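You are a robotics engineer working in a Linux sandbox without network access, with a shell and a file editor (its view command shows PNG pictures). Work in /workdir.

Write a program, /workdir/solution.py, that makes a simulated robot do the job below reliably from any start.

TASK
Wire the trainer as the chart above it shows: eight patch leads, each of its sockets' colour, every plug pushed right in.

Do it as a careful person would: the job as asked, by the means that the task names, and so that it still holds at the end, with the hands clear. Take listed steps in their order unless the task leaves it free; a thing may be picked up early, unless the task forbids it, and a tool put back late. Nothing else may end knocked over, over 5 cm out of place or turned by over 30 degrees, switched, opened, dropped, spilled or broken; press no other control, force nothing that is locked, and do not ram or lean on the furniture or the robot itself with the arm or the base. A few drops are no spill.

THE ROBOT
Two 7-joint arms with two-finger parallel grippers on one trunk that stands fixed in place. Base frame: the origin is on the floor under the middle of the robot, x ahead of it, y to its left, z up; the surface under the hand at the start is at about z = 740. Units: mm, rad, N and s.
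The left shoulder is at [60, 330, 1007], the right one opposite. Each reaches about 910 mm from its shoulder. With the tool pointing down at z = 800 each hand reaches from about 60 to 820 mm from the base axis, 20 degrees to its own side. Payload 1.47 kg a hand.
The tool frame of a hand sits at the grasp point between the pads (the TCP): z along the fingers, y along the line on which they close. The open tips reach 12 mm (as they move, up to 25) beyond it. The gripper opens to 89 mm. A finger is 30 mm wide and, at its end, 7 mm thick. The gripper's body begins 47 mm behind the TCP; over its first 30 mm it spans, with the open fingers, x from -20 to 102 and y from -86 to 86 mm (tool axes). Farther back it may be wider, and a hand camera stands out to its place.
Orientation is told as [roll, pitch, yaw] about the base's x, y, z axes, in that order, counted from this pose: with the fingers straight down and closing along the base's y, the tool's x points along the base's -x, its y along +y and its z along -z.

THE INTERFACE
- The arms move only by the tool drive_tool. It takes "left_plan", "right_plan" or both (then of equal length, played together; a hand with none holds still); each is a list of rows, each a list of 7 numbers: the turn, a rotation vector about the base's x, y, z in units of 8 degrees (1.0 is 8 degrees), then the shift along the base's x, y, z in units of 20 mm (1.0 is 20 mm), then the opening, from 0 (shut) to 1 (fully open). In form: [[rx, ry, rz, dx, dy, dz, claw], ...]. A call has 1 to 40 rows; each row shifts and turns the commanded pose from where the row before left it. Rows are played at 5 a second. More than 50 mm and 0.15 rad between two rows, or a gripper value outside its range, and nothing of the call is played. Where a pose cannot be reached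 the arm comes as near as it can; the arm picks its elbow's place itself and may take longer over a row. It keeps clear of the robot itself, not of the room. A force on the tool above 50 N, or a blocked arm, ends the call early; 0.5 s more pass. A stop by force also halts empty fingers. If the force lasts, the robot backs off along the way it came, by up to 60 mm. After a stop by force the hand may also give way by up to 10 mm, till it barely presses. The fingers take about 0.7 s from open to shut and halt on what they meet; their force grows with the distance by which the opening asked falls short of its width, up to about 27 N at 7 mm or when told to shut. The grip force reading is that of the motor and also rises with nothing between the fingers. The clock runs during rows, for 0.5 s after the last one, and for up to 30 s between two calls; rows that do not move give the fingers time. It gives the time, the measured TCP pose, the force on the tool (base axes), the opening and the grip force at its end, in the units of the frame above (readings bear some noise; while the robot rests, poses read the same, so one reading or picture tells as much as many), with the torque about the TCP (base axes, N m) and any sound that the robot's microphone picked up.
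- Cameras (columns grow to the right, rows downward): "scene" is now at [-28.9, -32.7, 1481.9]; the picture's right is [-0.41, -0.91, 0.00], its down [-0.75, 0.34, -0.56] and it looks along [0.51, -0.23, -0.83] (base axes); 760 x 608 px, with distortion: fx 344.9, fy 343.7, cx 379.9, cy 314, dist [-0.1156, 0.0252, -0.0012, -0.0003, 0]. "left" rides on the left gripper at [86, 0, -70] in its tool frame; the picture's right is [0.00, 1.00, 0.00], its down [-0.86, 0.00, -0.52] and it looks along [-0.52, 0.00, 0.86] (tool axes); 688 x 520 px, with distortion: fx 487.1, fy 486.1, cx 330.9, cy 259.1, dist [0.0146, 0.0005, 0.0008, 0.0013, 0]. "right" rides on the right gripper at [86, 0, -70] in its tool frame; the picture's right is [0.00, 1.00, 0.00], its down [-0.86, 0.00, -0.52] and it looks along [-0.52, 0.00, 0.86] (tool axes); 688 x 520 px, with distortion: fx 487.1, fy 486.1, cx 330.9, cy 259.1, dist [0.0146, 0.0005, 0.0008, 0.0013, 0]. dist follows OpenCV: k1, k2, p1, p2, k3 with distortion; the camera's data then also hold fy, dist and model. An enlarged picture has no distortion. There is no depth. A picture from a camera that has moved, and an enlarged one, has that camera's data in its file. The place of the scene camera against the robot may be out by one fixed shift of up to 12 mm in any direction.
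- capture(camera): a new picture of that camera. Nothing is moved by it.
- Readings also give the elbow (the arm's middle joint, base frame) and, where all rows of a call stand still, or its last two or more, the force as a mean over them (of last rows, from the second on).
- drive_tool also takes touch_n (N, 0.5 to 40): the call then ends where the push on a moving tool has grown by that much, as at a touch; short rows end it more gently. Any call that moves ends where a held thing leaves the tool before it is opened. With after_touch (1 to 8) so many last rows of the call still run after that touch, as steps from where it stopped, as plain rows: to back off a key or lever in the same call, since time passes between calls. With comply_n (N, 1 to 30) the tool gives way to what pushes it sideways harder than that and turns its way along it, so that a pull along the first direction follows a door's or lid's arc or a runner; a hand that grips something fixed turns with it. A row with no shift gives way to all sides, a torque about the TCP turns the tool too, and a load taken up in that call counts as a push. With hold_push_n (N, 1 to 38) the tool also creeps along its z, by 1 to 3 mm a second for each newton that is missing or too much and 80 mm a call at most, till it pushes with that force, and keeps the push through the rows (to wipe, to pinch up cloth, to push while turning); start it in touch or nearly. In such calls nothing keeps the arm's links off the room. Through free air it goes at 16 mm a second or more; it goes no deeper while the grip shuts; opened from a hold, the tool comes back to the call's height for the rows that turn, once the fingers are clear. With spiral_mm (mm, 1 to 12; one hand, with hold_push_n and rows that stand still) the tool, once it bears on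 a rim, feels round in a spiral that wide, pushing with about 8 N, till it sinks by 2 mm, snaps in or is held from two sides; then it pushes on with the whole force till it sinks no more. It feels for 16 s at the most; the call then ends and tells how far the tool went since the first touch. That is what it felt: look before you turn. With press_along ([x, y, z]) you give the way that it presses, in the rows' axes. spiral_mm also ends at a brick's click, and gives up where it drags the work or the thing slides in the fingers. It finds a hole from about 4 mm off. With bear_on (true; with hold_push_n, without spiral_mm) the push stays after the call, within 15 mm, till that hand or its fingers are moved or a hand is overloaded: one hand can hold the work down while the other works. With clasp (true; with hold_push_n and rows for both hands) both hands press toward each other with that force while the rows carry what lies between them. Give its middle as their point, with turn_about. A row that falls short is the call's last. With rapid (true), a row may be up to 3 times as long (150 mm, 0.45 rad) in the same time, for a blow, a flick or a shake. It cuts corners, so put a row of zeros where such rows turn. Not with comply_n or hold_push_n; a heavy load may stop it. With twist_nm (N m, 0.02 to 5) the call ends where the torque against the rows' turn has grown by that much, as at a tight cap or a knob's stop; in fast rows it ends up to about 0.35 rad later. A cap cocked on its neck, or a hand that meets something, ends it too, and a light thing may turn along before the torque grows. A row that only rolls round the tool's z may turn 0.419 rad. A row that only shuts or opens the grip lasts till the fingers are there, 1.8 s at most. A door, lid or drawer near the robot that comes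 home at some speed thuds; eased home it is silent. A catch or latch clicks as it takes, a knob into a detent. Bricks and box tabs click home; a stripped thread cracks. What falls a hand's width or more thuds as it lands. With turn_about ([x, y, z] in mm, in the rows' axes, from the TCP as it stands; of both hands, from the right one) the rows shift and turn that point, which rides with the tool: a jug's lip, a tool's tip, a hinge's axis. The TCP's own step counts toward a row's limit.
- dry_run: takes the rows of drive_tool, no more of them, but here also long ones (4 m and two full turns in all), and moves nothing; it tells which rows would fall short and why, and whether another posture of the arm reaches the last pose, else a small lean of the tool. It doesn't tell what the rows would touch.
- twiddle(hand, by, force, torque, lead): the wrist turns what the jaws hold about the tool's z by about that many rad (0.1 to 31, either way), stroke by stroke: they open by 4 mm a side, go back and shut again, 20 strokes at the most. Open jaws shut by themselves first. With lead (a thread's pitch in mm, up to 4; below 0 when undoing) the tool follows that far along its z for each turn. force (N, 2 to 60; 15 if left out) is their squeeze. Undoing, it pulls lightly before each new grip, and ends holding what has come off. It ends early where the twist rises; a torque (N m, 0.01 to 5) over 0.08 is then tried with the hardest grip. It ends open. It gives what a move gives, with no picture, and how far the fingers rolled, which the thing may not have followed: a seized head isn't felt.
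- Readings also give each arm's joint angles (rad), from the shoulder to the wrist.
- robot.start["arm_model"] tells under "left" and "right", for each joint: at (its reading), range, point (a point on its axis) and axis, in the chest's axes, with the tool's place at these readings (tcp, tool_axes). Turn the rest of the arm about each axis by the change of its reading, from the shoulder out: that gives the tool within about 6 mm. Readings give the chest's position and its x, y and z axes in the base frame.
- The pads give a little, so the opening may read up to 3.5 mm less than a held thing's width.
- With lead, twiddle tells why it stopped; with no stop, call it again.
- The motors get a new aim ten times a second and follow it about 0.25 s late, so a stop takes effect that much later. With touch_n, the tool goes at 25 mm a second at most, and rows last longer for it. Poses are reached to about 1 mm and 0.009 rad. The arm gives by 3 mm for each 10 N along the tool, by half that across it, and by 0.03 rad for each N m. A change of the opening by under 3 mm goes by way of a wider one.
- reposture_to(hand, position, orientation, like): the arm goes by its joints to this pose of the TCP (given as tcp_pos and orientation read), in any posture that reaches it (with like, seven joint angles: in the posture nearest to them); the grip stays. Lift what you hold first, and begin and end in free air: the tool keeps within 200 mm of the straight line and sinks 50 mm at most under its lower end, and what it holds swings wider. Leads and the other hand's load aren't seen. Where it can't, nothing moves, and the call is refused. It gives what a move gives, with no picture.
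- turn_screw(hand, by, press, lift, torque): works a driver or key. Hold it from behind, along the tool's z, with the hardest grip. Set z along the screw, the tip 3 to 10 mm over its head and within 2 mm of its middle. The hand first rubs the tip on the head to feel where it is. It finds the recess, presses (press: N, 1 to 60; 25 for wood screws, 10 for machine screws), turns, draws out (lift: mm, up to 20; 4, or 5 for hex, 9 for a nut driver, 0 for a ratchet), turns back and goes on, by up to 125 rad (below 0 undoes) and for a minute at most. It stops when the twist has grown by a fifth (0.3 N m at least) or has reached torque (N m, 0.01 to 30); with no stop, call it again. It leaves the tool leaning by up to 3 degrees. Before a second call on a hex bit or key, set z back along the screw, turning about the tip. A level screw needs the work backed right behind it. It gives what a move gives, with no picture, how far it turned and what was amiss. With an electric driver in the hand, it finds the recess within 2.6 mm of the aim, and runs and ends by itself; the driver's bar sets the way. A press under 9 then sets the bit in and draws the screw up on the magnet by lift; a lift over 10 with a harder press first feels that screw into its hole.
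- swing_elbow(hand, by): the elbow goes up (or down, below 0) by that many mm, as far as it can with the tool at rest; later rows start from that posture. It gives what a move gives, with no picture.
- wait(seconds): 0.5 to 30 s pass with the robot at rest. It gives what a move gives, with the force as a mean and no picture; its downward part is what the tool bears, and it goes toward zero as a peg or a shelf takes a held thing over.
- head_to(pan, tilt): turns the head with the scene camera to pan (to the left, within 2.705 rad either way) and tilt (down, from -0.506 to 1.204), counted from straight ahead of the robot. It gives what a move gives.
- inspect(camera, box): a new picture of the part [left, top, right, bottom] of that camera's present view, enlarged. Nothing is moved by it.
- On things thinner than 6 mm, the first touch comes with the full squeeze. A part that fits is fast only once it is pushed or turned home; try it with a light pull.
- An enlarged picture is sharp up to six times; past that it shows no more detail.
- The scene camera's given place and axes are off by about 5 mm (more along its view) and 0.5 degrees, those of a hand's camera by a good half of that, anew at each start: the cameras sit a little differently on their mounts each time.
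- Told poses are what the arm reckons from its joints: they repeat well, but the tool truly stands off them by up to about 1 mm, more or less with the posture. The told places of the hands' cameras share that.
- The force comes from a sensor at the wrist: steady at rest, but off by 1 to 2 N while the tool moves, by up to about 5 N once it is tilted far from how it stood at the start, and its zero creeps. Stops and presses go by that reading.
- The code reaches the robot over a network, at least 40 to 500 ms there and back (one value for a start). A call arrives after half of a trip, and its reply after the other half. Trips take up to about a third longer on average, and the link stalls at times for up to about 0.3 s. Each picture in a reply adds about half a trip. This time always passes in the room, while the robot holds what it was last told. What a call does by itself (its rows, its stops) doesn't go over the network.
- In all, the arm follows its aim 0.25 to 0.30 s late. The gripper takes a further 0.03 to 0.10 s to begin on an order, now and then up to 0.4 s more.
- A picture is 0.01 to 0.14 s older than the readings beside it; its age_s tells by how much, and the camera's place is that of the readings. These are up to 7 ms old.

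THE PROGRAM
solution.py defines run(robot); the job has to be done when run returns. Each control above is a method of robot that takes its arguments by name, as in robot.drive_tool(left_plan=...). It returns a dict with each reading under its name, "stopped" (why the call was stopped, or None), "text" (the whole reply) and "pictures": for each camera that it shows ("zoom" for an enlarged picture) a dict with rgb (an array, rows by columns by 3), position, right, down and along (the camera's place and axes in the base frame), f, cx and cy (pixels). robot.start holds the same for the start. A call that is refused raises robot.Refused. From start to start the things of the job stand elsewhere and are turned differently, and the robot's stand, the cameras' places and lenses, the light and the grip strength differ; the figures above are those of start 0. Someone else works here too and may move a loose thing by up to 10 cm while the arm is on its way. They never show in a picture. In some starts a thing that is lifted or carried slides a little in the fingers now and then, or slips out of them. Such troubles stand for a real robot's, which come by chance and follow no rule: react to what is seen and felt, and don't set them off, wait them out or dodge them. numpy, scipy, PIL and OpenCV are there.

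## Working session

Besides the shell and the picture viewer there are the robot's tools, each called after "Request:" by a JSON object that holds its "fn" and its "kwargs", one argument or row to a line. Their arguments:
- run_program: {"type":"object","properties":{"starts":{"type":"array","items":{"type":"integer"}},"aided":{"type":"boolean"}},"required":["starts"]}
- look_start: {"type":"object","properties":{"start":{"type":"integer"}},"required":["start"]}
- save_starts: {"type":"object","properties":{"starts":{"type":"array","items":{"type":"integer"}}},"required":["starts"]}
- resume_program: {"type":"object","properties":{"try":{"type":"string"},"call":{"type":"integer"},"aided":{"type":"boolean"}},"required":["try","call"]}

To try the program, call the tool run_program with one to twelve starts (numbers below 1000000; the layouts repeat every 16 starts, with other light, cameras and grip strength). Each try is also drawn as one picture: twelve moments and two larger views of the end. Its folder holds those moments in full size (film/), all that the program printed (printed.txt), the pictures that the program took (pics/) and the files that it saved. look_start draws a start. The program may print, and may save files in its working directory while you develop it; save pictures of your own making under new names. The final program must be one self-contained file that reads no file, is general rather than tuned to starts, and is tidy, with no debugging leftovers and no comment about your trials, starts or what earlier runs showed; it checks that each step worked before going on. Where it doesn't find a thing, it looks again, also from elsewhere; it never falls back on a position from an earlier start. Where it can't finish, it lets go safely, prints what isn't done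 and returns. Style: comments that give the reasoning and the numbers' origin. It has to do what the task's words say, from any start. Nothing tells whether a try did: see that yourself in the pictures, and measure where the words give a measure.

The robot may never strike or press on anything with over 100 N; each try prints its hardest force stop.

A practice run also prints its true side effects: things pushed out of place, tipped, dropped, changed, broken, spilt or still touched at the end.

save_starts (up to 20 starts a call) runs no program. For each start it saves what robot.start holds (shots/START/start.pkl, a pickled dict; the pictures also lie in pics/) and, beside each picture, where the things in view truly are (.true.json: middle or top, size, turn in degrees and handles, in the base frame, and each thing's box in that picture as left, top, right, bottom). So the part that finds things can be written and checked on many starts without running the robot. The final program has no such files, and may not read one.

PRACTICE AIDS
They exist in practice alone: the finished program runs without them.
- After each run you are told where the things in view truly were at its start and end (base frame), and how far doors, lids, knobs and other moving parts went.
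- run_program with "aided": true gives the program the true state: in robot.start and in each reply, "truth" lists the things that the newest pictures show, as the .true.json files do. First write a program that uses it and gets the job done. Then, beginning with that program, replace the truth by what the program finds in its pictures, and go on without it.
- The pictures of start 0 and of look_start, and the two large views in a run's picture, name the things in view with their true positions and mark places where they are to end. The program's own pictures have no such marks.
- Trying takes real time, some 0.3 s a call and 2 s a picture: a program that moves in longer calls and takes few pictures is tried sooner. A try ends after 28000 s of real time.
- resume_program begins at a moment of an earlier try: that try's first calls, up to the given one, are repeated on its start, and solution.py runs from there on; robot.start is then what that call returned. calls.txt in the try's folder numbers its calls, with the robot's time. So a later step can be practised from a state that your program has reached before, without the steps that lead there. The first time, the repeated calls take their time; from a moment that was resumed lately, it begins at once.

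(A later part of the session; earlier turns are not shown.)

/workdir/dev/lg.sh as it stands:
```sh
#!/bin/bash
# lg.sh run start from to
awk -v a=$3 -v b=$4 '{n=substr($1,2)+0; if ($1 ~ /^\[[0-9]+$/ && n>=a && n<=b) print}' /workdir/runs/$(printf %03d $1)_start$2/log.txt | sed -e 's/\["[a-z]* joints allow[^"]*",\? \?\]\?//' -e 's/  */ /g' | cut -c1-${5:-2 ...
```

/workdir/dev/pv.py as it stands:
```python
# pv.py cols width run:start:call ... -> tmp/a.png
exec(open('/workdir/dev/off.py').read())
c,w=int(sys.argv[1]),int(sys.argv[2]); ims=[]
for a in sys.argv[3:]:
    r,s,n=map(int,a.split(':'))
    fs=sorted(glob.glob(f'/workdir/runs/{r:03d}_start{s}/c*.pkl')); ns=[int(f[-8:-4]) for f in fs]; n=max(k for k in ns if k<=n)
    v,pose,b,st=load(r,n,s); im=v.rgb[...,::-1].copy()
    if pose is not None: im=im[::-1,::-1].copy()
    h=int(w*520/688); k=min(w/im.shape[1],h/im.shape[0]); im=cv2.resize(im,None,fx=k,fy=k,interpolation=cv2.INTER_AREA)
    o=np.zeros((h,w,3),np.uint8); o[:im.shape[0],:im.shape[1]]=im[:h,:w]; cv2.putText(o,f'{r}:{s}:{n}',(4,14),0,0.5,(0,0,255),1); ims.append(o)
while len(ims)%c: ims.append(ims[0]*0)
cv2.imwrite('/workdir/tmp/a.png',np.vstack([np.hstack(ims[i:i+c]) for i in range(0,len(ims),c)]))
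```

```bash
cd /workdir; diff -u src_v7/60_job.py src/60_job.py | grep -vE "^ " | grep -v "# DEV" | cut -c1-170 | grep -vE "^-" | head -230
```

```text
+++ src/60_job.py	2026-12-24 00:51:50.142489383 +0000
@@ -13,6 +13,7 @@
+        self.laid_after = 0     # how many of them came before it was last laid
@@ -31,6 +32,7 @@
+        self.left_in = None         # the way in on which a plug has just been lost with its pin in the socket
@@ -217,7 +219,14 @@
+        return self.rig.plan(hand, [*self.descent(grasp), shifted(grasp, 75 * UP), grasp, *onward])
+
+    def descent(self, grasp):
+        """The poses from the end of free travel to the hover. Near plugged cords that travel ends higher,
+        since a finger could hook a loop on its way."""
+        hover, cords = hover_pose(grasp), self.rig.cords
+        near = (np.linalg.norm(cords[:, :3] - hover[0], axis=1) - cords[:, 3]).min(initial=np.inf) < 50
+        return [shifted(hover, 70 * UP), hover] if near else [hover]
@@ -245,6 +254,8 @@
+        for hover in self.descent(grasp_pose(plug, self.bench, grip))[1:]:
+            self.go(hand, [hover], 25, touch_n=5.0)
@@ -297,6 +308,8 @@
+        if not cord:
+            self.check_hold(hand)
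@@ -328,6 +341,7 @@
+        self.check_hold(hand)
@@ -431,12 +445,13 @@
+        at_edge = [s for s in stretches if max(bench.local([s.face, near])[:, 0]) < BENCH_FRONT + 35]
+        if not (at_edge if bench.local(near)[0] < BENCH_FRONT else stretches):
+            return None
+        tails = [Plug(end.colour, s.at(-way * PLUG_LEN), way * s.pin) for s in stretches for way in (1, -1)]
+        misfits = np.reshape(cord_misfits(view, end, tails, 0), (-1, 2)).min(1)
+        stretches = [s for s, misfit in zip(stretches, misfits) if misfit < min(misfits.min() + 5, 30)] or at_edge
@@ -471,7 +486,7 @@
+            plan = rig.plan(hand, [shifted(target, 175 * UP), shifted(target, 16 * UP)])
@@ -482,13 +497,13 @@
+        """Where the hand can't lay its plug flat, it lets go of the lead in front of the trainer, as low as it gets."""
+        if z > 70:
+            rig.drive(hand, [shifted(rig.aim[hand], bench.way([min(0, -170 - x), 0, max(0, 180 - z)]))], 25, touch_n=6.0)
+            rig.drive(hand, [shifted(rig.aim[hand], (30 - bench.local(rig.aim[hand][0])[2]) * UP)], 25, touch_n=3.0)
+            lead.free = Plug(lead.colour, rig.pose(hand)[0], rig.pose(hand)[1] @ self.held.pin)
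@@ -522,8 +537,8 @@
+        rig, hand, held, hole = self.rig, way.hand, None, None
+        bench, likely = self.near.get(hand, self.bench), usual_hold(self.held.colour, self.grip)
@@ -534,16 +549,20 @@
+                hole = view.on_plane(rings[way.socket], bench.point(SOCKETS[way.socket]), way.out)[0]
+            way.hole = bench.point(SOCKETS[way.socket]) if hole is None else hole
+            if held and hole is not None:
+        misses = sum(other.socket == way.socket for other in self.missed)
+        if not good and not misses:
+        # A cord that hides the socket from all sides lies across it, and would be pinched under the plug.
+        if hole is None and misses < 3:
+            raise Setback("a cord lies across socket %d" % way.socket)
@@ -551,21 +570,31 @@
+    def feel(self, way, hop, clear=9.0):
+        """Advance the pin at an offset from the socket till it bears. Returns how deep it got.
+        A pin that misses stops dead at the face; one that is in slides on with 2 to 3 N."""
+        self.go(way.hand, [way.pose(self.held, clear, *hop)], 60)
+        self.rig.drive(way.hand, [way.pose(self.held, -9, *hop)], 9, touch_n=6.0)
+        self.check_hold(way.hand)
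+        return self.tip(way)[0]
+
+    def gauge(self, way):
+        """The camera can't tell how far the plug stands out of the fingers, but a touch on the socket's ring does."""
+        further = float(np.clip(-0.5 - self.feel(way, (6, 0), 15), -10, 10))
+        self.grip = self.grip._replace(behind=self.grip.behind + further)
+        self.held = Plug(self.held.colour, self.held.at(-further), self.held.pin)
+        self.go(way.hand, [way.pose(self.held, 9, 6, 0)], 40)
+
+            if self.feel(way, hop) > 4.5:
+            self.go(way.hand, [way.pose(self.held, 9, *hop)], 40)
@@ -621,9 +650,14 @@
+        """Find the socket with the pin, and seat the plug. The socket takes a pin from a little under 2 mm off.
+        After a miss, or with a short hold, the plug is measured anew, and tried round about."""
+        searches = [[(1.8, 0), (-1.8, 0), (0, 1.8), (0, -1.8)], [(2.2, 2.2), (-2.2, -2.2), (2.2, -2.2), (-2.2, 2.2)]]
+        self.line_up(way)
+        for hops in [[]] * (self.grip.behind == GRIP_BEHIND) + searches:
+            if hops:
+                self.gauge(way)
+                self.line_up(way)
@@ -639,6 +673,8 @@
+            elif self.tip(way)[0] > 0:
+                self.left_in = way
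@@ -646,6 +682,37 @@
+    def plan_unplugging(self, way):
+        return self.rig.plan(way.hand, [*way.in_and_out(usual_hold(None))[::-1], way.entry()], keep=30)
+
+    def unplug(self, way, plan):
+        """Come to a socket by its way out, and bring its plug to the entry."""
+        rig, hand = self.rig, way.hand
+        self.begin(hand)
+        self.grip = USUAL._replace(behind=GRIP_BEHIND - 1)      # taken blind, it counts as a short hold
+        self.held = usual_hold(self.colours[way.socket], self.grip)
+        way.hole = self.near.get(hand, self.bench).point(SOCKETS[way.socket])
+        rig.grip(hand, RELEASE + 4)
+        if not rig.travel(hand, plan.first, plan.costs):
+            raise Setback("no way to socket %d" % way.socket)
+        seated = way.pose(self.held, 1 - PIN_LEN)
+        self.go(hand, [way.way_out(seated)[0], seated], 25, touch_n=5.0)
+        rig.grip(hand, 0)
+        if 11.2 < rig.width(hand) < 14:
+            rig.drive(hand, [way.pose(self.held, 12)], 20)
+        if self.tip(way)[0] > 0 or not self.holding(hand):
+            rig.grip(hand, RELEASE)
+            raise Setback("no plug could be pulled from socket %d" % way.socket)
+        self.set_plugged(self.plugged - {way.socket})
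+        self.go(hand, [way.standoff(self.held), way.entry()], 60)
+
+    def insert_again(self, lead):
+        """A plug that was lost on its way in may have stuck there half way."""
+        way, self.left_in = self.left_in, None
+        self.unplug(way, self.plan_unplugging(way))
+        self.insert(way)
+
@@ -670,21 +737,24 @@
+        bench = self.bench
+                return self.plan_laying(lead, plan, lift, way, seconds, self.litter.without(bench, plug))
+        return None
+
+    def plan_laying(self, lead, plan, lift, way, seconds, litter):
+        """The best Laying that goes on from a plan whose last poses, `lift`, hang a lead from the hand, or None."""
+        bench, best = self.bench, None
+        for cost, free in self.lanes(lead, way, litter):
@@ -693,7 +763,7 @@
+                pin = way.heading(heading)
@@ -757,10 +827,16 @@
+        self.litter = self.litter.without(self.bench, plug)
+        self.lay_and_insert(lead, way, laying)
+
+    def lay_and_insert(self, lead, way, laying):
+        """With a lead hanging from the hand: lay its free plug down, and put the held one in."""
+        lead.free, lead.laid_after = laying.free, lead.setbacks
+        self.check_hold(way.hand)
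@@ -858,6 +934,27 @@
+    def lay_again(self, lead, seconds):
+        """The last resort where a free plug can't be taken: pull the other one out, lift the lead by it and lay
+        it anew. The free plug may lie on the trainer, so it is lifted 130 mm higher than from the bench.
+        Returns False if there is no way to do that."""
+        rig, bench, anchor = self.rig, self.bench, self.anchor(lead)
+        litter, below = self.litter.without(bench, lead.free, 0), bench.point([-150, SOCKETS[anchor, 1], 0])
+        for way, heading in itertools.product(self.ways_in(anchor), HEADINGS):
+            level, top = (hanging_pose(bench, below, way.heading(heading), height) for height in (READY, HANG + 130))
+            laying = self.plan_laying(lead, rig.plan(way.hand, [level, top]), [top], way, seconds, litter)
+            if laying:
+                plan = rig.link(self.plan_unplugging(way), laying.plan, below)
+                if plan.cost < 9:
+                    self.unplug(way, plan)
+                    rig.swivel(laying.plan, below)
+                    self.go(way.hand, laying.lift, 25, touch_n=6.0)
+                    self.litter = litter
+                    self.lay_and_insert(lead, way, laying)
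+                    return True
+        return False
+
@@ -866,6 +963,8 @@
+            if lead.setbacks > lead.laid_after + 4 and self.lay_again(lead, ways):
+                return
@@ -911,9 +1010,11 @@
+            if self.holding(hand):
+                self.attempt(self.set_aside, hand, lead, tidy=False)
+            # A plug that has slipped may still hang from the fingers by its cord.
+            if rig.claw[hand] == 0 and rig.width(hand) > 1:
+                self.attempt(self.let_go, hand, lead, tidy=False)
@@ -946,6 +1047,9 @@
+            while self.left_in and lead.setbacks < PATIENCE:
+                lead.setbacks += not self.attempt(self.insert_again, lead)
+            self.left_in = None
```

Request:
{"fn": "run_program", "kwargs": {
  "starts": [98,99,100,102,103,104,106,107,108,109,110,111],
  "aided": true
}}

```text
start 98: the program ran to its end; ended at 2602 s after 994 calls; force stops 0; side effects: none; picture: runs/022_start98/film.png
truly, at the start (base frame, mm): red patch lead middle [354.0, 766.0, 743.0]; red plug middle [329.0, 668.0, 746.0], turned -4.0 degrees; red plug middle [367.0, 666.0, 746.0], turned -4.0 degrees; blue patch lead middle [528.0, 797.0, 743.0]; blue plug middle [531.0, 696.0, 746.0], turned 13.0 degrees; blue plug middle [568.0, 704.0, 746.0], turned 13.0 degrees; yellow patch lead middle [292.0, 680.0, 743.0]; yellow patch lead middle [401.0, 182.0, 747.0]; yellow plug middle [339.0, 263.0, 746.0], turned 11.0 degrees; yellow plug middle [376.0, 270.0, 746.0], turned 11.0 degrees; yellow patch lead middle [464.0, 752.0, 743.0]; yellow plug middle [444.0, 653.0, 746.0], turned -1.0 degrees; yellow plug middle [482.0, 653.0, 746.0], turned -1.0 degrees; green patch lead middle [424.0, 71.0, 743.0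]; green plug middle [393.0, 167.0, 746.0], turned 7.0 degrees; green plug middle [430.0, 172.0, 746.0], turned 7.0 degrees
truly, at the end (base frame, mm): red patch lead middle [352.0, 766.0, 743.0]; red plug middle [329.0, 668.0, 746.0], turned -3.0 degrees; red plug middle [366.0, 665.0, 746.0], turned 2.0 degrees; blue patch lead middle [528.0, 797.0, 743.0]; blue plug middle [531.0, 696.0, 746.0], turned 13.0 degrees; blue plug middle [568.0, 704.0, 746.0], turned 13.0 degrees; yellow patch lead middle [352.0, 368.0, 756.0]; yellow plug middle [284.0, 364.0, 746.0], turned -111.0 degrees; yellow plug middle [314.0, 292.0, 746.0], turned 12.0 degrees; yellow patch lead middle [225.0, 245.0, 753.0]; yellow plug middle [298.0, 186.0, 746.0], turned -2.0 degrees; yellow plug middle [269.0, 239.0, 746.0], turned 35.0 degrees; green patch lead middle [253.0, 456.0, 759.0]; green patch lead middle [625.0, 96.0, 743.0]; green plug middle [550.0, 164.0, 746.0], turned 37.0 degrees; green plug middle [581.0, 187.0, 746.0], turned 37.0 degrees
Not done: no plug in upper socket 1, upper socket 2, upper socket 3, upper socket 4, upper socket 5, upper socket 6, upper socket 7, upper socket 8, lower socket 1, lower socket 2, lower socket 3, lower socket 4, lower socket 5, lower socket 6, lower socket 7, lower socket 8 (counted from the left). Last trouble: can't multiply sequence by non-int of type 'numpy.bool'.

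start 99: the program ran to its end; ended at 2511 s after 970 calls; force stops 0; side effects: patch in three lead a on the floor; patch in three lead b on the floor; patch out one lead a on the floor; patch out one lead b on the floor; picture: runs/022_start99/film.png
truly, at the start (base frame, mm): red patch lead middle [504.0, 397.0, 743.0]; red plug middle [471.0, 301.0, 746.0], turned -9.0 degrees; red plug middle [508.0, 296.0, 746.0], turned -9.0 degrees; blue patch lead middle [732.0, 543.0, 743.0]; blue plug middle [699.0, 447.0, 746.0], turned -8.0 degrees; blue plug middle [736.0, 442.0, 746.0], turned -8.0 degrees; yellow patch lead middle [537.0, 495.0, 744.0]; yellow plug middle [500.0, 401.0, 746.0], turned -14.0 degrees; yellow plug middle [534.0, 395.0, 746.0], turned -10.0 degrees; yellow patch lead middle [511.0, -97.0, 743.0]; yellow plug middle [521.0, 4.0, 746.0], turned -16.0 degrees; yellow plug middle [557.0, -7.0, 746.0], turned -16.0 degrees; yellow patch lead middle [584.0, 472.0, 743.0]; yellow plug middle [602.0, 373.0, 746.0], turned 19.0 degrees; yellow plug middle [637.0, 386.0, 746.0], turned 22.0 degrees; green patch lead middle [617.0, -169.0, 743.0]
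truly, at the end (base frame, mm): red patch lead middle [587.0, 405.0, 743.0]; red plug middle [481.0, 414.0, 746.0], turned -89.0 degrees; red plug middle [495.0, 379.0, 746.0], turned -86.0 degrees; blue patch lead middle [732.0, 543.0, 743.0]; blue plug middle [699.0, 447.0, 746.0], turned -8.0 degrees; blue plug middle [736.0, 442.0, 746.0], turned -8.0 degrees; yellow patch lead middle [427.0, 250.0, 760.0]; yellow plug middle [488.0, 312.0, 746.0], turned 110.0 degrees; yellow plug middle [434.0, 316.0, 746.0], turned -60.0 degrees; yellow patch lead middle [519.0, -76.0, 754.0]; yellow plug middle [495.0, -74.0, 747.0], turned -53.0 degrees; yellow plug middle [453.0, -1.0, 746.0], turned -143.0 degrees; yellow patch lead middle [371.0, 254.0, 9.0]; yellow plug middle [486.0, 329.0, 6.0], turned -10.0 degrees; green patch lead middle [470.0, 161.0, 9.0]; green plug middle [613.0, 131.0, 6.0], turned 113.0 degrees
Not done: no plug in upper socket 1, upper socket 2, upper socket 3, upper socket 4, upper socket 5, upper socket 6, upper socket 7, upper socket 8, lower socket 1, lower socket 2, lower socket 3, lower socket 4, lower socket 5, lower socket 6, lower socket 7, lower socket 8 (counted from the left). Last trouble: can't multiply sequence by non-int of type 'numpy.bool'.

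start 100: the program ran to its end; ended at 2696 s after 963 calls; force stops 0; side effects: none; picture: runs/022_start100/film.png
truly, at the start (base frame, mm): red patch lead middle [469.0, 352.0, 745.0]; red plug middle [443.0, 263.0, 746.0], turned -18.0 degrees; red plug middle [468.0, 250.0, 746.0], turned -21.0 degrees; blue patch lead middle [628.0, 492.0, 743.0]; blue plug middle [583.0, 401.0, 746.0], turned -16.0 degrees; blue plug middle [619.0, 391.0, 746.0], turned -16.0 degrees; yellow patch lead middle [343.0, 355.0, 743.0]; yellow plug middle [344.0, 254.0, 746.0], turned 11.0 degrees; yellow plug middle [381.0, 261.0, 746.0], turned 11.0 degrees; yellow patch lead middle [533.0, -272.0, 743.0]; yellow plug middle [504.0, -175.0, 746.0], turned 6.0 degrees; yellow plug middle [542.0, -171.0, 746.0], turned 6.0 degrees; yellow patch lead middle [414.0, 440.0, 743.0]; yellow plug middle [418.0, 339.0, 746.0], turned 13.0 degrees; yellow plug middle [455.0, 348.0, 746.0], turned 13.0 degrees; green patch lead middle [442.0, -129.0, 748.0]
truly, at the end (base frame, mm): red patch lead middle [464.0, 352.0, 744.0]; red plug middle [442.0, 261.0, 746.0], turned -13.0 degrees; red plug middle [471.0, 249.0, 746.0], turned -17.0 degrees; blue patch lead middle [628.0, 492.0, 743.0]; blue plug middle [583.0, 401.0, 746.0], turned -16.0 degrees; blue plug middle [619.0, 391.0, 746.0], turned -16.0 degrees; yellow patch lead middle [304.0, 147.0, 719.0]; yellow plug middle [310.0, 132.0, 594.0], turned -22.0 degrees; yellow plug middle [333.0, 201.0, 746.0], turned -178.0 degrees; yellow patch lead middle [346.0, 83.0, 743.0]; yellow plug middle [394.0, 219.0, 746.0], turned -9.0 degrees; yellow plug middle [400.0, -53.0, 746.0], turned -158.0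 degrees; yellow patch lead middle [414.0, 440.0, 743.0]; yellow plug middle [415.0, 338.0, 746.0], turned 8.0 degrees; yellow plug middle [455.0, 348.0, 746.0], turned 13.0 degrees; green patch lead middle [464.0, -41.0, 772.0]
Not done: no plug in upper socket 1, upper socket 2, upper socket 3, upper socket 4, upper socket 5, upper socket 6, upper socket 7, upper socket 8, lower socket 1, lower socket 2, lower socket 3, lower socket 4, lower socket 5, lower socket 6, lower socket 7, lower socket 8 (counted from the left). Last trouble: can't multiply sequence by non-int of type 'numpy.bool'.

start 102: the program ran to its end; ended at 2568 s after 945 calls; force stops 0; side effects: none; picture: runs/022_start102/film.png
truly, at the start (base frame, mm): red patch lead middle [412.0, 214.0, 743.0]; red plug middle [348.0, 136.0, 746.0], turned -28.0 degrees; red plug middle [382.0, 118.0, 746.0], turned -28.0 degrees; blue patch lead middle [567.0, 324.0, 743.0]; blue plug middle [541.0, 226.0, 746.0], turned -4.0 degrees; blue plug middle [579.0, 223.0, 746.0], turned -4.0 degrees; yellow patch lead middle [309.0, 367.0, 743.0]; yellow plug middle [319.0, 266.0, 746.0], turned 17.0 degrees; yellow plug middle [356.0, 277.0, 746.0], turned 16.0 degrees; yellow patch lead middle [401.0, -272.0, 745.0]; yellow plug middle [351.0, -187.0, 746.0], turned 24.0 degrees; yellow plug middle [386.0, -172.0, 746.0], turned 23.0 degrees; yellow patch lead middle [390.0, 304.0, 743.0]; yellow plug middle [362.0, 205.0, 746.0], turned 1.0 degrees; yellow plug middle [401.0, 206.0, 746.0], turned 1.0 degrees; green patch lead middle [412.0, -374.0, 744.0]
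truly, at the end (base frame, mm): red patch lead middle [410.0, 216.0, 743.0]; red plug middle [351.0, 136.0, 746.0], turned -22.0 degrees; red plug middle [385.0, 116.0, 746.0], turned -22.0 degrees; blue patch lead middle [567.0, 324.0, 743.0]; blue plug middle [541.0, 226.0, 746.0], turned -4.0 degrees; blue plug middle [579.0, 223.0, 746.0], turned -4.0 degrees; yellow patch lead middle [282.0, 70.0, 745.0]; yellow plug middle [294.0, 177.0, 749.0], turned 10.0 degrees; yellow plug middle [307.0, 147.0, 746.0], turned 13.0 degrees; yellow patch lead middle [385.0, -171.0, 744.0]; yellow plug middle [333.0, -80.0, 748.0], turned -4.0 degrees; yellow plug middle [319.0, -204.0, 746.0], turned -22.0 degrees; yellow patch lead middle [391.0, 304.0, 743.0]; yellow plug middle [362.0, 205.0, 746.0], turned -1.0 degrees; yellow plug middle [401.0, 206.0, 746.0], turned 2.0 degrees; green patch lead middle [362.0, -194.0, 751.0]
Not done: no plug in upper socket 1, upper socket 2, upper socket 3, upper socket 4, upper socket 5, upper socket 6, upper socket 7, upper socket 8, lower socket 1, lower socket 2, lower socket 3, lower socket 4, lower socket 5, lower socket 6, lower socket 7, lower socket 8 (counted from the left). Last trouble: can't multiply sequence by non-int of type 'numpy.bool'.

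start 103: the program ran to its end; ended at 2100 s after 815 calls; force stops 0; side effects: none; picture: runs/022_start103/film.png
truly, at the start (base frame, mm): red patch lead middle [298.0, 391.0, 743.0]; red plug middle [308.0, 291.0, 746.0], turned 17.0 degrees; red plug middle [344.0, 301.0, 746.0], turned 17.0 degrees; blue patch lead middle [655.0, 499.0, 743.0]; blue plug middle [615.0, 406.0, 746.0], turned -12.0 degrees; blue plug middle [652.0, 398.0, 746.0], turned -12.0 degrees; yellow patch lead middle [381.0, 473.0, 743.0]; yellow plug middle [379.0, 372.0, 746.0], turned 10.0 degrees; yellow plug middle [416.0, 378.0, 746.0], turned 10.0 degrees; yellow patch lead middle [300.0, -67.0, 743.0]; yellow plug middle [334.0, 28.0, 746.0], turned -31.0 degrees; yellow plug middle [367.0, 8.0, 746.0], turned -31.0 degrees; yellow patch lead middle [497.0, 478.0, 743.0]; yellow plug middle [487.0, 377.0, 746.0], turned 5.0 degrees; yellow plug middle [524.0, 380.0, 746.0], turned 5.0 degrees; green patch lead middle [432.0, -161.0, 743.0]
truly, at the end (base frame, mm): red patch lead middle [302.0, 382.0, 743.0]; red plug middle [289.0, 281.0, 746.0], turned 7.0 degrees; red plug middle [349.0, 289.0, 746.0], turned 18.0 degrees; blue patch lead middle [655.0, 499.0, 743.0]; blue plug middle [615.0, 406.0, 746.0], turned -12.0 degrees; blue plug middle [652.0, 398.0, 746.0], turned -12.0 degrees; yellow patch lead middle [343.0, 113.0, 744.0]; yellow plug middle [304.0, 24.0, 746.0], turned 148.0 degrees; yellow plug middle [321.0, 21.0, 747.0], turned 157.0 degrees; yellow patch lead middle [388.0, -108.0, 765.0]; yellow plug middle [297.0, -151.0, 747.0], turned -95.0 degrees; yellow plug middle [352.0, -51.0, 746.0], turned -49.0 degrees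; green patch lead middle [357.0, -165.0, 744.0]; green plug middle [410.0, -83.0, 746.0], turned 153.0 degrees; green plug middle [430.0, -99.0, 746.0], turned 128.0 degrees; green patch lead middle [702.0, -193.0, 743.0]
Not done: no plug in upper socket 1, upper socket 2, upper socket 3, upper socket 4, upper socket 5, upper socket 6, upper socket 7, upper socket 8, lower socket 1, lower socket 2, lower socket 3, lower socket 4, lower socket 5, lower socket 6, lower socket 7, lower socket 8 (counted from the left). Last trouble: can't multiply sequence by non-int of type 'numpy.bool'.

start 104: the program ran to its end; ended at 2550 s after 970 calls; force stops 0; side effects: none; picture: runs/022_start104/film.png
truly, at the start (base frame, mm): red patch lead middle [402.0, 340.0, 743.0]; red plug middle [402.0, 238.0, 746.0], turned 10.0 degrees; red plug middle [439.0, 245.0, 746.0], turned 10.0 degrees; blue patch lead middle [602.0, 492.0, 743.0]; blue plug middle [639.0, 397.0, 746.0], turned 32.0 degrees; blue plug middle [671.0, 418.0, 746.0], turned 32.0 degrees; yellow patch lead middle [495.0, 366.0, 743.0]; yellow plug middle [490.0, 265.0, 746.0], turned 8.0 degrees; yellow plug middle [528.0, 270.0, 746.0], turned 8.0 degrees; yellow patch lead middle [570.0, -254.0, 743.0]; yellow plug middle [557.0, -154.0, 746.0], turned -4.0 degrees; yellow plug middle [595.0, -156.0, 746.0], turned -4.0 degrees; yellow patch lead middle [533.0, 454.0, 743.0]; yellow plug middle [536.0, 353.0, 746.0], turned 13.0 degrees; yellow plug middle [573.0, 361.0, 746.0], turned 13.0 degrees; green patch lead middle [492.0, -252.0, 743.0]
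truly, at the end (base frame, mm): red patch lead middle [395.0, 337.0, 743.0]; red plug middle [402.0, 238.0, 746.0], turned 11.0 degrees; red plug middle [423.0, 239.0, 746.0], turned 11.0 degrees; blue patch lead middle [602.0, 492.0, 743.0]; blue plug middle [639.0, 397.0, 746.0], turned 32.0 degrees; blue plug middle [671.0, 418.0, 746.0], turned 32.0 degrees; yellow patch lead middle [482.0, 248.0, 757.0]; yellow plug middle [531.0, 227.0, 746.0], turned -7.0 degrees; yellow plug middle [425.0, 280.0, 749.0], turned 23.0 degrees; yellow patch lead middle [421.0, 69.0, 761.0]; yellow plug middle [431.0, 197.0, 746.0], turned -157.0 degrees; yellow plug middle [474.0, -57.0, 747.0], turned 46.0 degrees; yellow patch lead middle [482.0, -105.0, 756.0]; yellow plug middle [455.0, -145.0, 746.0], turned -8.0 degrees; yellow plug middle [399.0, -62.0, 746.0], turned -79.0 degrees; green patch lead middle [473.0, 180.0, 752.0]
Not done: no plug in upper socket 1, upper socket 2, upper socket 3, upper socket 4, upper socket 5, upper socket 6, upper socket 7, upper socket 8, lower socket 1, lower socket 2, lower socket 3, lower socket 4, lower socket 5, lower socket 6, lower socket 7, lower socket 8 (counted from the left). Last trouble: can't multiply sequence by non-int of type 'numpy.bool'.

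start 106: the program ran to its end; ended at 2532 s after 982 calls; force stops 0; side effects: none; picture: runs/022_start106/film.png
truly, at the start (base frame, mm): red patch lead middle [510.0, 508.0, 743.0]; red plug middle [476.0, 413.0, 746.0], turned -9.0 degrees; red plug middle [513.0, 407.0, 746.0], turned -9.0 degrees; blue patch lead middle [714.0, 634.0, 743.0]; blue plug middle [642.0, 562.0, 746.0], turned -34.0 degrees; blue plug middle [673.0, 541.0, 746.0], turned -34.0 degrees; yellow patch lead middle [444.0, 593.0, 743.0]; yellow plug middle [428.0, 493.0, 746.0], turned 2.0 degrees; yellow plug middle [466.0, 494.0, 746.0], turned 2.0 degrees; yellow patch lead middle [574.0, -59.0, 743.0]; yellow plug middle [553.0, 40.0, 746.0], turned 1.0 degrees; yellow plug middle [591.0, 40.0, 746.0], turned 1.0 degrees; yellow patch lead middle [560.0, 653.0, 743.0]; yellow plug middle [550.0, 552.0, 746.0], turned 5.0 degrees; yellow plug middle [588.0, 555.0, 746.0], turned 5.0 degrees; green patch lead middle [531.0, -133.0, 743.0]
truly, at the end (base frame, mm): red patch lead middle [510.0, 508.0, 743.0]; red plug middle [476.0, 413.0, 746.0], turned -9.0 degrees; red plug middle [513.0, 407.0, 746.0], turned -9.0 degrees; blue patch lead middle [714.0, 634.0, 743.0]; blue plug middle [642.0, 562.0, 746.0], turned -34.0 degrees; blue plug middle [673.0, 541.0, 746.0], turned -34.0 degrees; yellow patch lead middle [481.0, 196.0, 744.0]; yellow plug middle [464.0, 308.0, 746.0], turned 50.0 degrees; yellow plug middle [404.0, 137.0, 746.0], turned -17.0 degrees; yellow patch lead middle [470.0, 6.0, 745.0]; yellow plug middle [510.0, 100.0, 747.0], turned -50.0 degrees; yellow plug middle [565.0, 55.0, 746.0], turned -51.0 degrees; yellow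 patch lead middle [560.0, 653.0, 743.0]; yellow plug middle [550.0, 552.0, 746.0], turned 5.0 degrees; yellow plug middle [588.0, 555.0, 746.0], turned 5.0 degrees; green patch lead middle [464.0, 188.0, 748.0]
Not done: no plug in upper socket 1, upper socket 2, upper socket 3, upper socket 4, upper socket 5, upper socket 6, upper socket 7, upper socket 8, lower socket 1, lower socket 2, lower socket 3, lower socket 4, lower socket 5, lower socket 6, lower socket 7, lower socket 8 (counted from the left). Last trouble: the left hand was stopped: stopped in row 13 (left hand): the held thing left the tool; the commanded pose is now the measured one.

start 107: the program ran to its end; ended at 2573 s after 878 calls; force stops 0; side effects: none; picture: runs/022_start107/film.png
truly, at the start (base frame, mm): red patch lead middle [522.0, 357.0, 747.0]; red plug middle [507.0, 259.0, 746.0], turned 0.0 degrees; red plug middle [545.0, 259.0, 746.0], turned -1.0 degrees; blue patch lead middle [747.0, 490.0, 743.0]; blue plug middle [752.0, 389.0, 746.0], turned 14.0 degrees; blue plug middle [789.0, 398.0, 746.0], turned 14.0 degrees; yellow patch lead middle [415.0, 408.0, 743.0]; yellow plug middle [444.0, 311.0, 746.0], turned 27.0 degrees; yellow plug middle [478.0, 328.0, 746.0], turned 27.0 degrees; yellow patch lead middle [465.0, -142.0, 748.0]; yellow plug middle [490.0, -44.0, 746.0], turned -30.0 degrees; yellow plug middle [523.0, -62.0, 746.0], turned -30.0 degrees; yellow patch lead middle [534.0, 426.0, 743.0]; yellow plug middle [556.0, 327.0, 746.0], turned 23.0 degrees; yellow plug middle [591.0, 342.0, 746.0], turned 23.0 degrees; green patch lead middle [557.0, -207.0, 743.0]
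truly, at the end (base frame, mm): red patch lead middle [519.0, 357.0, 746.0]; red plug middle [514.0, 260.0, 746.0], turned 7.0 degrees; red plug middle [545.0, 258.0, 746.0], turned 3.0 degrees; blue patch lead middle [747.0, 490.0, 743.0]; blue plug middle [752.0, 389.0, 746.0], turned 14.0 degrees; blue plug middle [789.0, 398.0, 746.0], turned 14.0 degrees; yellow patch lead middle [523.0, -55.0, 747.0]; yellow plug middle [581.0, -31.0, 746.0], turned 15.0 degrees; yellow plug middle [395.0, -46.0, 746.0], turned -110.0 degrees; yellow patch lead middle [419.0, 184.0, 751.0]; yellow plug middle [428.0, 274.0, 746.0], turned 157.0 degrees; yellow plug middle [444.0, 264.0, 747.0], turned 161.0 degrees; yellow patch lead middle [537.0, 106.0, 750.0]; yellow plug middle [471.0, 143.0, 747.0], turned -89.0 degrees; yellow plug middle [460.0, 72.0, 746.0], turned 148.0 degrees; green patch lead middle [477.0, 174.0, 747.0]
Not done: no plug in upper socket 1, upper socket 2, upper socket 3, upper socket 4, upper socket 5, upper socket 6, upper socket 7, upper socket 8, lower socket 1, lower socket 2, lower socket 3, lower socket 4, lower socket 5, lower socket 6, lower socket 7, lower socket 8 (counted from the left). Last trouble: the fingers came down on something.

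start 108: the program ran to its end; ended at 2507 s after 985 calls; force stops 0; side effects: none; picture: runs/022_start108/film.png
truly, at the start (base frame, mm): red patch lead middle [555.0, 348.0, 743.0]; red plug middle [535.0, 249.0, 746.0], turned -1.0 degrees; red plug middle [573.0, 249.0, 746.0], turned -1.0 degrees; blue patch lead middle [769.0, 314.0, 743.0]; blue plug middle [805.0, 220.0, 746.0], turned 32.0 degrees; blue plug middle [837.0, 239.0, 746.0], turned 32.0 degrees; yellow patch lead middle [464.0, 285.0, 743.0]; yellow plug middle [434.0, 188.0, 746.0], turned -6.0 degrees; yellow plug middle [472.0, 184.0, 746.0], turned -6.0 degrees; yellow patch lead middle [572.0, -266.0, 745.0]; yellow plug middle [542.0, -170.0, 746.0], turned 3.0 degrees; yellow plug middle [580.0, -168.0, 746.0], turned 3.0 degrees; yellow patch lead middle [625.0, 332.0, 743.0]; yellow plug middle [625.0, 230.0, 746.0], turned 11.0 degrees; yellow plug middle [662.0, 237.0, 746.0], turned 11.0 degrees; green patch lead middle [576.0, -379.0, 743.0]
truly, at the end (base frame, mm): red patch lead middle [555.0, 348.0, 743.0]; red plug middle [535.0, 249.0, 746.0], turned -1.0 degrees; red plug middle [573.0, 249.0, 746.0], turned -1.0 degrees; blue patch lead middle [769.0, 314.0, 743.0]; blue plug middle [805.0, 220.0, 746.0], turned 32.0 degrees; blue plug middle [837.0, 239.0, 746.0], turned 32.0 degrees; yellow patch lead middle [502.0, -23.0, 744.0]; yellow plug middle [470.0, -110.0, 747.0], turned -40.0 degrees; yellow plug middle [457.0, -106.0, 746.0], turned -17.0 degrees; yellow patch lead middle [419.0, 181.0, 746.0]; yellow plug middle [441.0, 208.0, 748.0], turned -123.0 degrees; yellow plug middle [457.0, 242.0, 746.0], turned 12.0 degrees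; yellow patch lead middle [496.0, -188.0, 752.0]; yellow plug middle [457.0, -227.0, 748.0], turned -5.0 degrees; yellow plug middle [555.0, -129.0, 746.0], turned -163.0 degrees; green patch lead middle [458.0, -95.0, 757.0]
Not done: no plug in upper socket 1, upper socket 2, upper socket 3, upper socket 4, upper socket 5, upper socket 6, upper socket 7, upper socket 8, lower socket 1, lower socket 2, lower socket 3, lower socket 4, lower socket 5, lower socket 6, lower socket 7, lower socket 8 (counted from the left). Last trouble: can't multiply sequence by non-int of type 'numpy.bool'.

start 109: the program ran to its end; ended at 2543 s after 986 calls; force stops 0; side effects: none; picture: runs/022_start109/film.png
truly, at the start (base frame, mm): red patch lead middle [458.0, 539.0, 745.0]; red plug middle [421.0, 443.0, 746.0], turned -6.0 degrees; red plug middle [459.0, 439.0, 746.0], turned -6.0 degrees; blue patch lead middle [609.0, 690.0, 743.0]; blue plug middle [599.0, 589.0, 746.0], turned 5.0 degrees; blue plug middle [637.0, 593.0, 746.0], turned 5.0 degrees; yellow patch lead middle [388.0, 627.0, 743.0]; yellow plug middle [392.0, 526.0, 746.0], turned 13.0 degrees; yellow plug middle [429.0, 535.0, 746.0], turned 13.0 degrees; yellow patch lead middle [445.0, 99.0, 745.0]; yellow plug middle [403.0, 190.0, 746.0], turned 13.0 degrees; yellow plug middle [440.0, 198.0, 746.0], turned 13.0 degrees; yellow patch lead middle [531.0, 620.0, 743.0]; yellow plug middle [516.0, 520.0, 746.0], turned 3.0 degrees; yellow plug middle [554.0, 521.0, 746.0], turned 3.0 degrees; green patch lead middle [522.0, 2.0, 743.0]
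truly, at the end (base frame, mm): red patch lead middle [458.0, 539.0, 745.0]; red plug middle [423.0, 443.0, 746.0], turned -4.0 degrees; red plug middle [459.0, 439.0, 746.0], turned -6.0 degrees; blue patch lead middle [609.0, 690.0, 743.0]; blue plug middle [599.0, 589.0, 746.0], turned 5.0 degrees; blue plug middle [637.0, 593.0, 746.0], turned 5.0 degrees; yellow patch lead middle [388.0, 627.0, 743.0]; yellow plug middle [394.0, 527.0, 746.0], turned 17.0 degrees; yellow plug middle [429.0, 535.0, 746.0], turned 13.0 degrees; yellow patch lead middle [435.0, 257.0, 745.0]; yellow plug middle [386.0, 212.0, 746.0], turned 82.0 degrees; yellow plug middle [417.0, 178.0, 748.0], turned 44.0 degrees; yellow patch lead middle [439.0, 190.0, 762.0]; yellow plug middle [404.0, 86.0, 748.0], turned 163.0 degrees; yellow plug middle [380.0, 294.0, 746.0], turned 21.0 degrees; green patch lead middle [431.0, 196.0, 759.0]
Not done: no plug in upper socket 1, upper socket 2, upper socket 3, upper socket 4, upper socket 5, upper socket 6, upper socket 7, upper socket 8, lower socket 1, lower socket 2, lower socket 3, lower socket 4, lower socket 5, lower socket 6, lower socket 7, lower socket 8 (counted from the left). Last trouble: can't multiply sequence by non-int of type 'numpy.bool'.

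start 110: the program ran to its end; ended at 2173 s after 761 calls; force stops 0; side effects: patch in two lead is still touched; picture: runs/022_start110/film.png
truly, at the start (base frame, mm): red patch lead middle [274.0, 150.0, 743.0]; red plug middle [326.0, 66.0, 746.0], turned 39.0 degrees; red plug middle [355.0, 89.0, 746.0], turned 39.0 degrees; blue patch lead middle [544.0, 298.0, 743.0]; blue plug middle [530.0, 197.0, 746.0], turned 2.0 degrees; blue plug middle [567.0, 199.0, 746.0], turned 2.0 degrees; yellow patch lead middle [289.0, 306.0, 743.0]; yellow plug middle [271.0, 206.0, 746.0], turned 1.0 degrees; yellow plug middle [309.0, 206.0, 746.0], turned 1.0 degrees; yellow patch lead middle [354.0, -367.0, 743.0]; yellow plug middle [333.0, -268.0, 746.0], turned 1.0 degrees; yellow plug middle [371.0, -267.0, 746.0], turned 1.0 degrees; yellow patch lead middle [397.0, 269.0, 743.0]; yellow plug middle [402.0, 168.0, 746.0], turned 14.0 degrees; yellow plug middle [439.0, 177.0, 746.0], turned 14.0 degrees; green patch lead middle [356.0, -443.0, 744.0]
truly, at the end (base frame, mm): red patch lead middle [275.0, 150.0, 743.0]; red plug middle [326.0, 65.0, 746.0], turned 37.0 degrees; red plug middle [355.0, 89.0, 746.0], turned 39.0 degrees; blue patch lead middle [544.0, 298.0, 743.0]; blue plug middle [530.0, 197.0, 746.0], turned 2.0 degrees; blue plug middle [567.0, 199.0, 746.0], turned 2.0 degrees; yellow patch lead middle [290.0, 305.0, 743.0]; yellow plug middle [271.0, 206.0, 746.0], turned -3.0 degrees; yellow plug middle [310.0, 206.0, 746.0], turned 1.0 degrees; yellow patch lead middle [199.0, 139.0, 734.0]; yellow plug middle [253.0, 181.0, 747.0], turned -103.0 degrees; yellow plug middle [284.0, 192.0, 749.0],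 turned -65.0 degrees; yellow patch lead middle [324.0, -16.0, 747.0]; yellow plug middle [277.0, -97.0, 746.0], turned -2.0 degrees; yellow plug middle [257.0, 77.0, 746.0], turned 37.0 degrees; green patch lead middle [246.0, -220.0, 756.0]
Not done: no plug in upper socket 1, upper socket 2, upper socket 3, upper socket 4, upper socket 5, upper socket 6, upper socket 7, upper socket 8, lower socket 1, lower socket 2, lower socket 3, lower socket 4, lower socket 5, lower socket 6, lower socket 7, lower socket 8 (counted from the left). Last trouble: can't multiply sequence by non-int of type 'numpy.bool'.

start 111: the program ran to its end; ended at 2593 s after 1014 calls; force stops 0; side effects: none; picture: runs/022_start111/film.png
truly, at the start (base frame, mm): red patch lead middle [556.0, 409.0, 743.0]; red plug middle [494.0, 328.0, 746.0], turned -27.0 degrees; red plug middle [528.0, 311.0, 746.0], turned -27.0 degrees; blue plug middle [780.0, 436.0, 746.0], turned -29.0 degrees; blue plug middle [813.0, 418.0, 746.0], turned -30.0 degrees; yellow patch lead middle [501.0, 512.0, 743.0]; yellow plug middle [443.0, 429.0, 746.0], turned -24.0 degrees; yellow plug middle [477.0, 413.0, 746.0], turned -24.0 degrees; yellow patch lead middle [625.0, -190.0, 743.0]; yellow plug middle [606.0, -90.0, 746.0], turned 0.0 degrees; yellow plug middle [644.0, -90.0, 746.0], turned 0.0 degrees; yellow patch lead middle [714.0, 486.0, 743.0]; yellow plug middle [690.0, 388.0, 746.0], turned -3.0 degrees; yellow plug middle [728.0, 386.0, 746.0], turned -3.0 degrees; green patch lead middle [546.0, -224.0, 743.0]; green plug middle [529.0, -124.0, 746.0], turned -2.0 degrees
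truly, at the end (base frame, mm): red patch lead middle [555.0, 410.0, 743.0]; red plug middle [499.0, 327.0, 746.0], turned -18.0 degrees; red plug middle [528.0, 311.0, 746.0], turned -27.0 degrees; blue patch lead middle [845.0, 514.0, 743.0]; blue plug middle [780.0, 436.0, 746.0], turned -29.0 degrees; blue plug middle [813.0, 418.0, 746.0], turned -30.0 degrees; yellow patch lead middle [572.0, -63.0, 757.0]; yellow plug middle [567.0, -21.0, 746.0], turned 69.0 degrees; yellow plug middle [511.0, -86.0, 746.0], turned -90.0 degrees; yellow patch lead middle [541.0, 9.0, 748.0]; yellow plug middle [504.0, -62.0, 750.0], turned -4.0 degrees; yellow plug middle [487.0, 79.0, 746.0], turned -107.0 degrees; yellow patch lead middle [714.0, 486.0, 743.0]; yellow plug middle [690.0, 388.0, 746.0], turned -3.0 degrees; yellow plug middle [728.0, 386.0, 746.0], turned -3.0 degrees; green patch lead middle [503.0, 260.0, 757.0]
Not done: no plug in upper socket 1, upper socket 2, upper socket 3, upper socket 4, upper socket 5, upper socket 6, upper socket 7, upper socket 8, lower socket 1, lower socket 2, lower socket 3, lower socket 4, lower socket 5, lower socket 6, lower socket 7, lower socket 8 (counted from the left). Last trouble: can't multiply sequence by non-int of type 'numpy.bool'.
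```

```bash
cd /workdir; grep -h "SETBACK" runs/022_*/log.txt | sed -E -e 's/^\[[^]]*\] //' -e 's/(left|right|yellow|green|red|blue)/X/g' -e 's/[0-9]+/N/g' | cut -c1-90 | sort | uniq -c | sort -rn | head -20; grep -nE "thud" runs/022_start99/log.txt | cut -c1-110 | head; grep -hE "^\w*Error" runs/022_*/log.txt | sort | uniq -c
```

```text
    314 SETBACK BUG Traceback (most recent call last):
     47 SETBACK the X hand can't lay its plug flat
     38 SETBACK a lead had to be moved first
      8 SETBACK the X plug isn't where it was
      6 SETBACK the X hand fell short of its pose
      5 SETBACK the fingers didn't close on the X lead alone
      4 SETBACK the fingers came down on something
      4 SETBACK no way to the X plug
      3 SETBACK a cord lies across socket N
      2 SETBACK the X hand was stopped: stopped in row N (X hand): the held thing X the tool; the 
      1 SETBACK the X plug slipped out of the fingers
      1 SETBACK the X plug sits badly in the fingers
      1 SETBACK the X plug keeps sliding from between the fingers
      1 SETBACK the X hand was stopped: stopped in row N (X hand): the force on the tool changed b
281:[149 412s 734r]     drive_tool right 1.5s 2.5r [ 380.   149.9 1052.9] F [0.  0.3 0. ] w 88.8 q [ 0.15  0.8
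282:[151 413s 737r]     drive_tool right 1.6s 1.7r [ 379.9  149.9 1052.8] F [-0.2  0.2 -0.1] w 25.7 q [ 0.15  
1136:[557 1494s 2444r]     reposture_to right 3.8s 7.0r [ 358.6  189.9 1100.6] F [-0.1  0.9  0.5] w 26.1 q [-0
    314 TypeError: can't multiply sequence by non-int of type 'numpy.bool'
```

```bash
cd /workdir; dev/lg.sh 22 99 128 152 260 | grep -vE "capture|way in" | sed -e 's/ q \[[^]]*\]//' | cut -c1-150 | head -40; for s in 98 99 100 102 103 104 106 107 108 109 110 111; do echo -n "$s: "; grep -E "can't lay|lies across" runs/022_start$s/log.txt | sed -E -e 's/^\[([0-9]+).*the (l|r).*can.t lay.*/\1\2/' -e 's/^\[([0-9]+).*across socket/\1across/' | tr '\n' ' '; echo; done
```

```text
[128 346s 635r] drive_tool right 3.4s 1.9r [477. 222.2 777.4] F [0.3 0.7 0.8] w 25.7 
[129 349s 636r] drive_tool right 1.7s 0.9r [477.4 222.4 768.7] F [0. 0.3 0.5] w 25.7 stopped in row 5 (right hand): TOUCH 
[129 351s 636r] touch [ 0.45 0.42 -0.99]
[130 351s 637r] at hand 2.2 1.0 -0 score 0.98
[131 351s 638r] drive_tool right 1.3s 1.1r [477.5 222.4 768.9] F [0. 0.3 0.2] w 11.9 
[131 352s 638r] closed 19.0 11.9
[132 352s 639r] drive_tool right 1.0s 1.2r [476.6 221.4 794.1] F [-0.2 0.5 -0.5] w 11.9 
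[133 353s 660r] drive_tool right 16.4s 20.4r [ 479.4 57.9 1087.3] F [0.3 0. 0.3] w 11.9 
[134 369s 665r] drive_tool right 3.3s 4.8r [ 446.4 -71.4 1086.7] F [0.3 0.8 0.1] w 11.9 
[135 373s 670r] drive_tool right 4.4s 5.8r [445.7 163.8 920.4] F [0.1 0.3 0.2] w 11.9 
[135 377s 670r] swivel 5.4 1.0 [0.6 0.35 0.26 1.89 0.49 0.57 2.03] [-0.29 1.1 1.26 1.55 2.67 -0.27 1.58]
[136 377s 673r] reposture_to right 2.1s 2.9r [548.1 178.2 886.3] F [0.6 0.8 0.4] w 11.9 
[136 379s 673r] swivel 3.9 2.7 [0.17 0.72 0.75 1.72 1.6 0.16 1.79] [-0.33 1.56 1.76 1.74 1.44 -0.68 2.43]
[137 379s 675r] reposture_to right 1.4s 2.0r [500.4 183.3 833.9] F [0.3 0.3 0.5] w 11.9 
[137 381s 675r] swivel 1.6 1.0 [-0.07 1.13 1.24 1.72 1.57 -0.24 2.08] [-0.29 1.1 1.26 1.55 2.67 -0.27 1.58]
[138 381s 678r] reposture_to right 2.1s 3.1r [548.8 115.8 907.6] F [1. 1. 0.5] w 11.9 
[139 383s 680r] drive_tool right 1.4s 2.0r [588.5 116.2 866.5] F [0.8 0.7 0.6] w 11.9 
[140 384s 682r] gripped front 1.1 (57) rear 1.3 (0.167) aside 0.0
[140 384s 682r] rings [1, 2, 3, 4, 8, 9, 10, 11] bench [-0.66 0.66 -0.66] hole [0.01 0.09 0.01]
[140 384s 682r] SETBACK BUG Traceback (most recent call last):
[141 384s 684r] drive_tool right 2.1s 2.9r [588.2 115.8 891.5] F [0.6 1. 0.7] w 11.9 
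[141 386s 686r] SETBACK the right hand can't lay its plug flat
[142 386s 693r] drive_tool right 5.9s 8.9r [487.2 115.7 919.1] F [1.2 0.4 0.2] w 11.9 
[143 392s 707r] drive_tool right 6.7s 13.6r [487.5 116.2 777.6] F [0.6 0.3 1. ] w 11.9 stopped in row 30 (right hand): TOUCH 
[144 399s 709r] drive_tool right 1.0s 1.8r [487.5 116.2 777.6] F [0.6 0.5 0.8] w 26.1 
[145 400s 716r] drive_tool right 5.4s 7.8r [469.6 56.7 859.4] F [-0.1 1. 0.5] w 26.1 
[146 405s 718r] shot
[146 405s 718r] === lead 2 11 None
[147 405s 726r] reposture_to right 3.6s 7.9r [ 337. 234.8 1154.8] F [ 0. 0.6 -0.2] w 26.1 
[148 409s 731r] reposture_to right 2.8s 5.6r [ 379.9 149.9 1053. ] F [ 0. 0.5 -0.2] w 26.1 
[149 412s 734r] drive_tool right 1.5s 2.5r [ 380. 149.9 1052.9] F [0. 0.3 0. ] w 88.8 'heard: thud, thud, thud']
[151 413s 737r] drive_tool right 1.6s 1.7r [ 379.9 149.9 1052.8] F [-0.2 0.2 -0.1] w 25.7 'heard: thud, thud']
[151 415s 738r] survey [-140. -11.] r(-190,132) 0.89 c0/0 r(-152,126) 0.88 c0/0 y(-161,231) 0.86 c96/0 y(-139,-143) 0.94 c0/0 y(-126,224) 0.88 c116/0 
[151 415s 742r] lay [-139.78 -143.22 6.5 ] 7.4 [-195. -151. 6.5] [ 0. -1. 0.] heading [ 0.71 -0.71 0. ]
[152 415s 748r] reposture_to right 7.1s 11.0r [ 505.9 -401.7 1090.1] F [ 0.2 -0.3 -0.2] w 25.7 
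[152 422s 748r] take left yellow [-139.78 -143.22 6.5 ] [0.28 0.96 0. ] Grip(slant=60.0, twist=0, behind=19.0, opening=26.0) (0.0, 0.0) 1.907322691773
98: 660r 688r 
99: 141r 551r 616r 893r 
100: 37l 529r 556r 583r 609r 778across 12 
102: 
103: 244r 271r 299r 325r 414r 440r 739r 
104: 104r 280r 393r 474r 504r 673across 12 766r 888r 
106: 506r 843r 
107: 421r 480r 506r 
108: 163r 419r 800r 
109: 186r 506r 637r 666r 725r 787r 
110: 199r 326r 355r 380l 404r 439across 11 
111: 599r 625r 858r 
```

```bash
cd /workdir; dev/lg.sh 22 99 120 126 260 | grep -E "lay|take|survey" | cut -c1-200; python dev/pv.py 3 560 22:99:140 22:99:146 22:99:150 22:100:778 22:104:673 22:110:439
```

```text
[121 323s 613r] survey [-140. -55.] r(-149,123) 0.90 c0/0 r(-188,129) 0.89 c0/0 y(-137,-146) 0.96 c0/0 y(-191,91) 0.96 c0/0 y(-164,-135) 0.93 c0/0 y(-97,-158) 0.96 c0/0 y(-124,219) 0.86 c102/0 y(-160,
[121 323s 619r] lay [-191.56 91.39 6.5 ] 8.0 [-210. -181. 6.5] [ 0. -1. 0.] heading [-0. 1. 0.]
[122 336s 626r] take right yellow [-191.56 91.39 6.5 ] [-0.36 0.93 0. ] Grip(slant=60.0, twist=0, behind=19.0, opening=26.0) (0.0, 0.0) 5.3200641464420935
```

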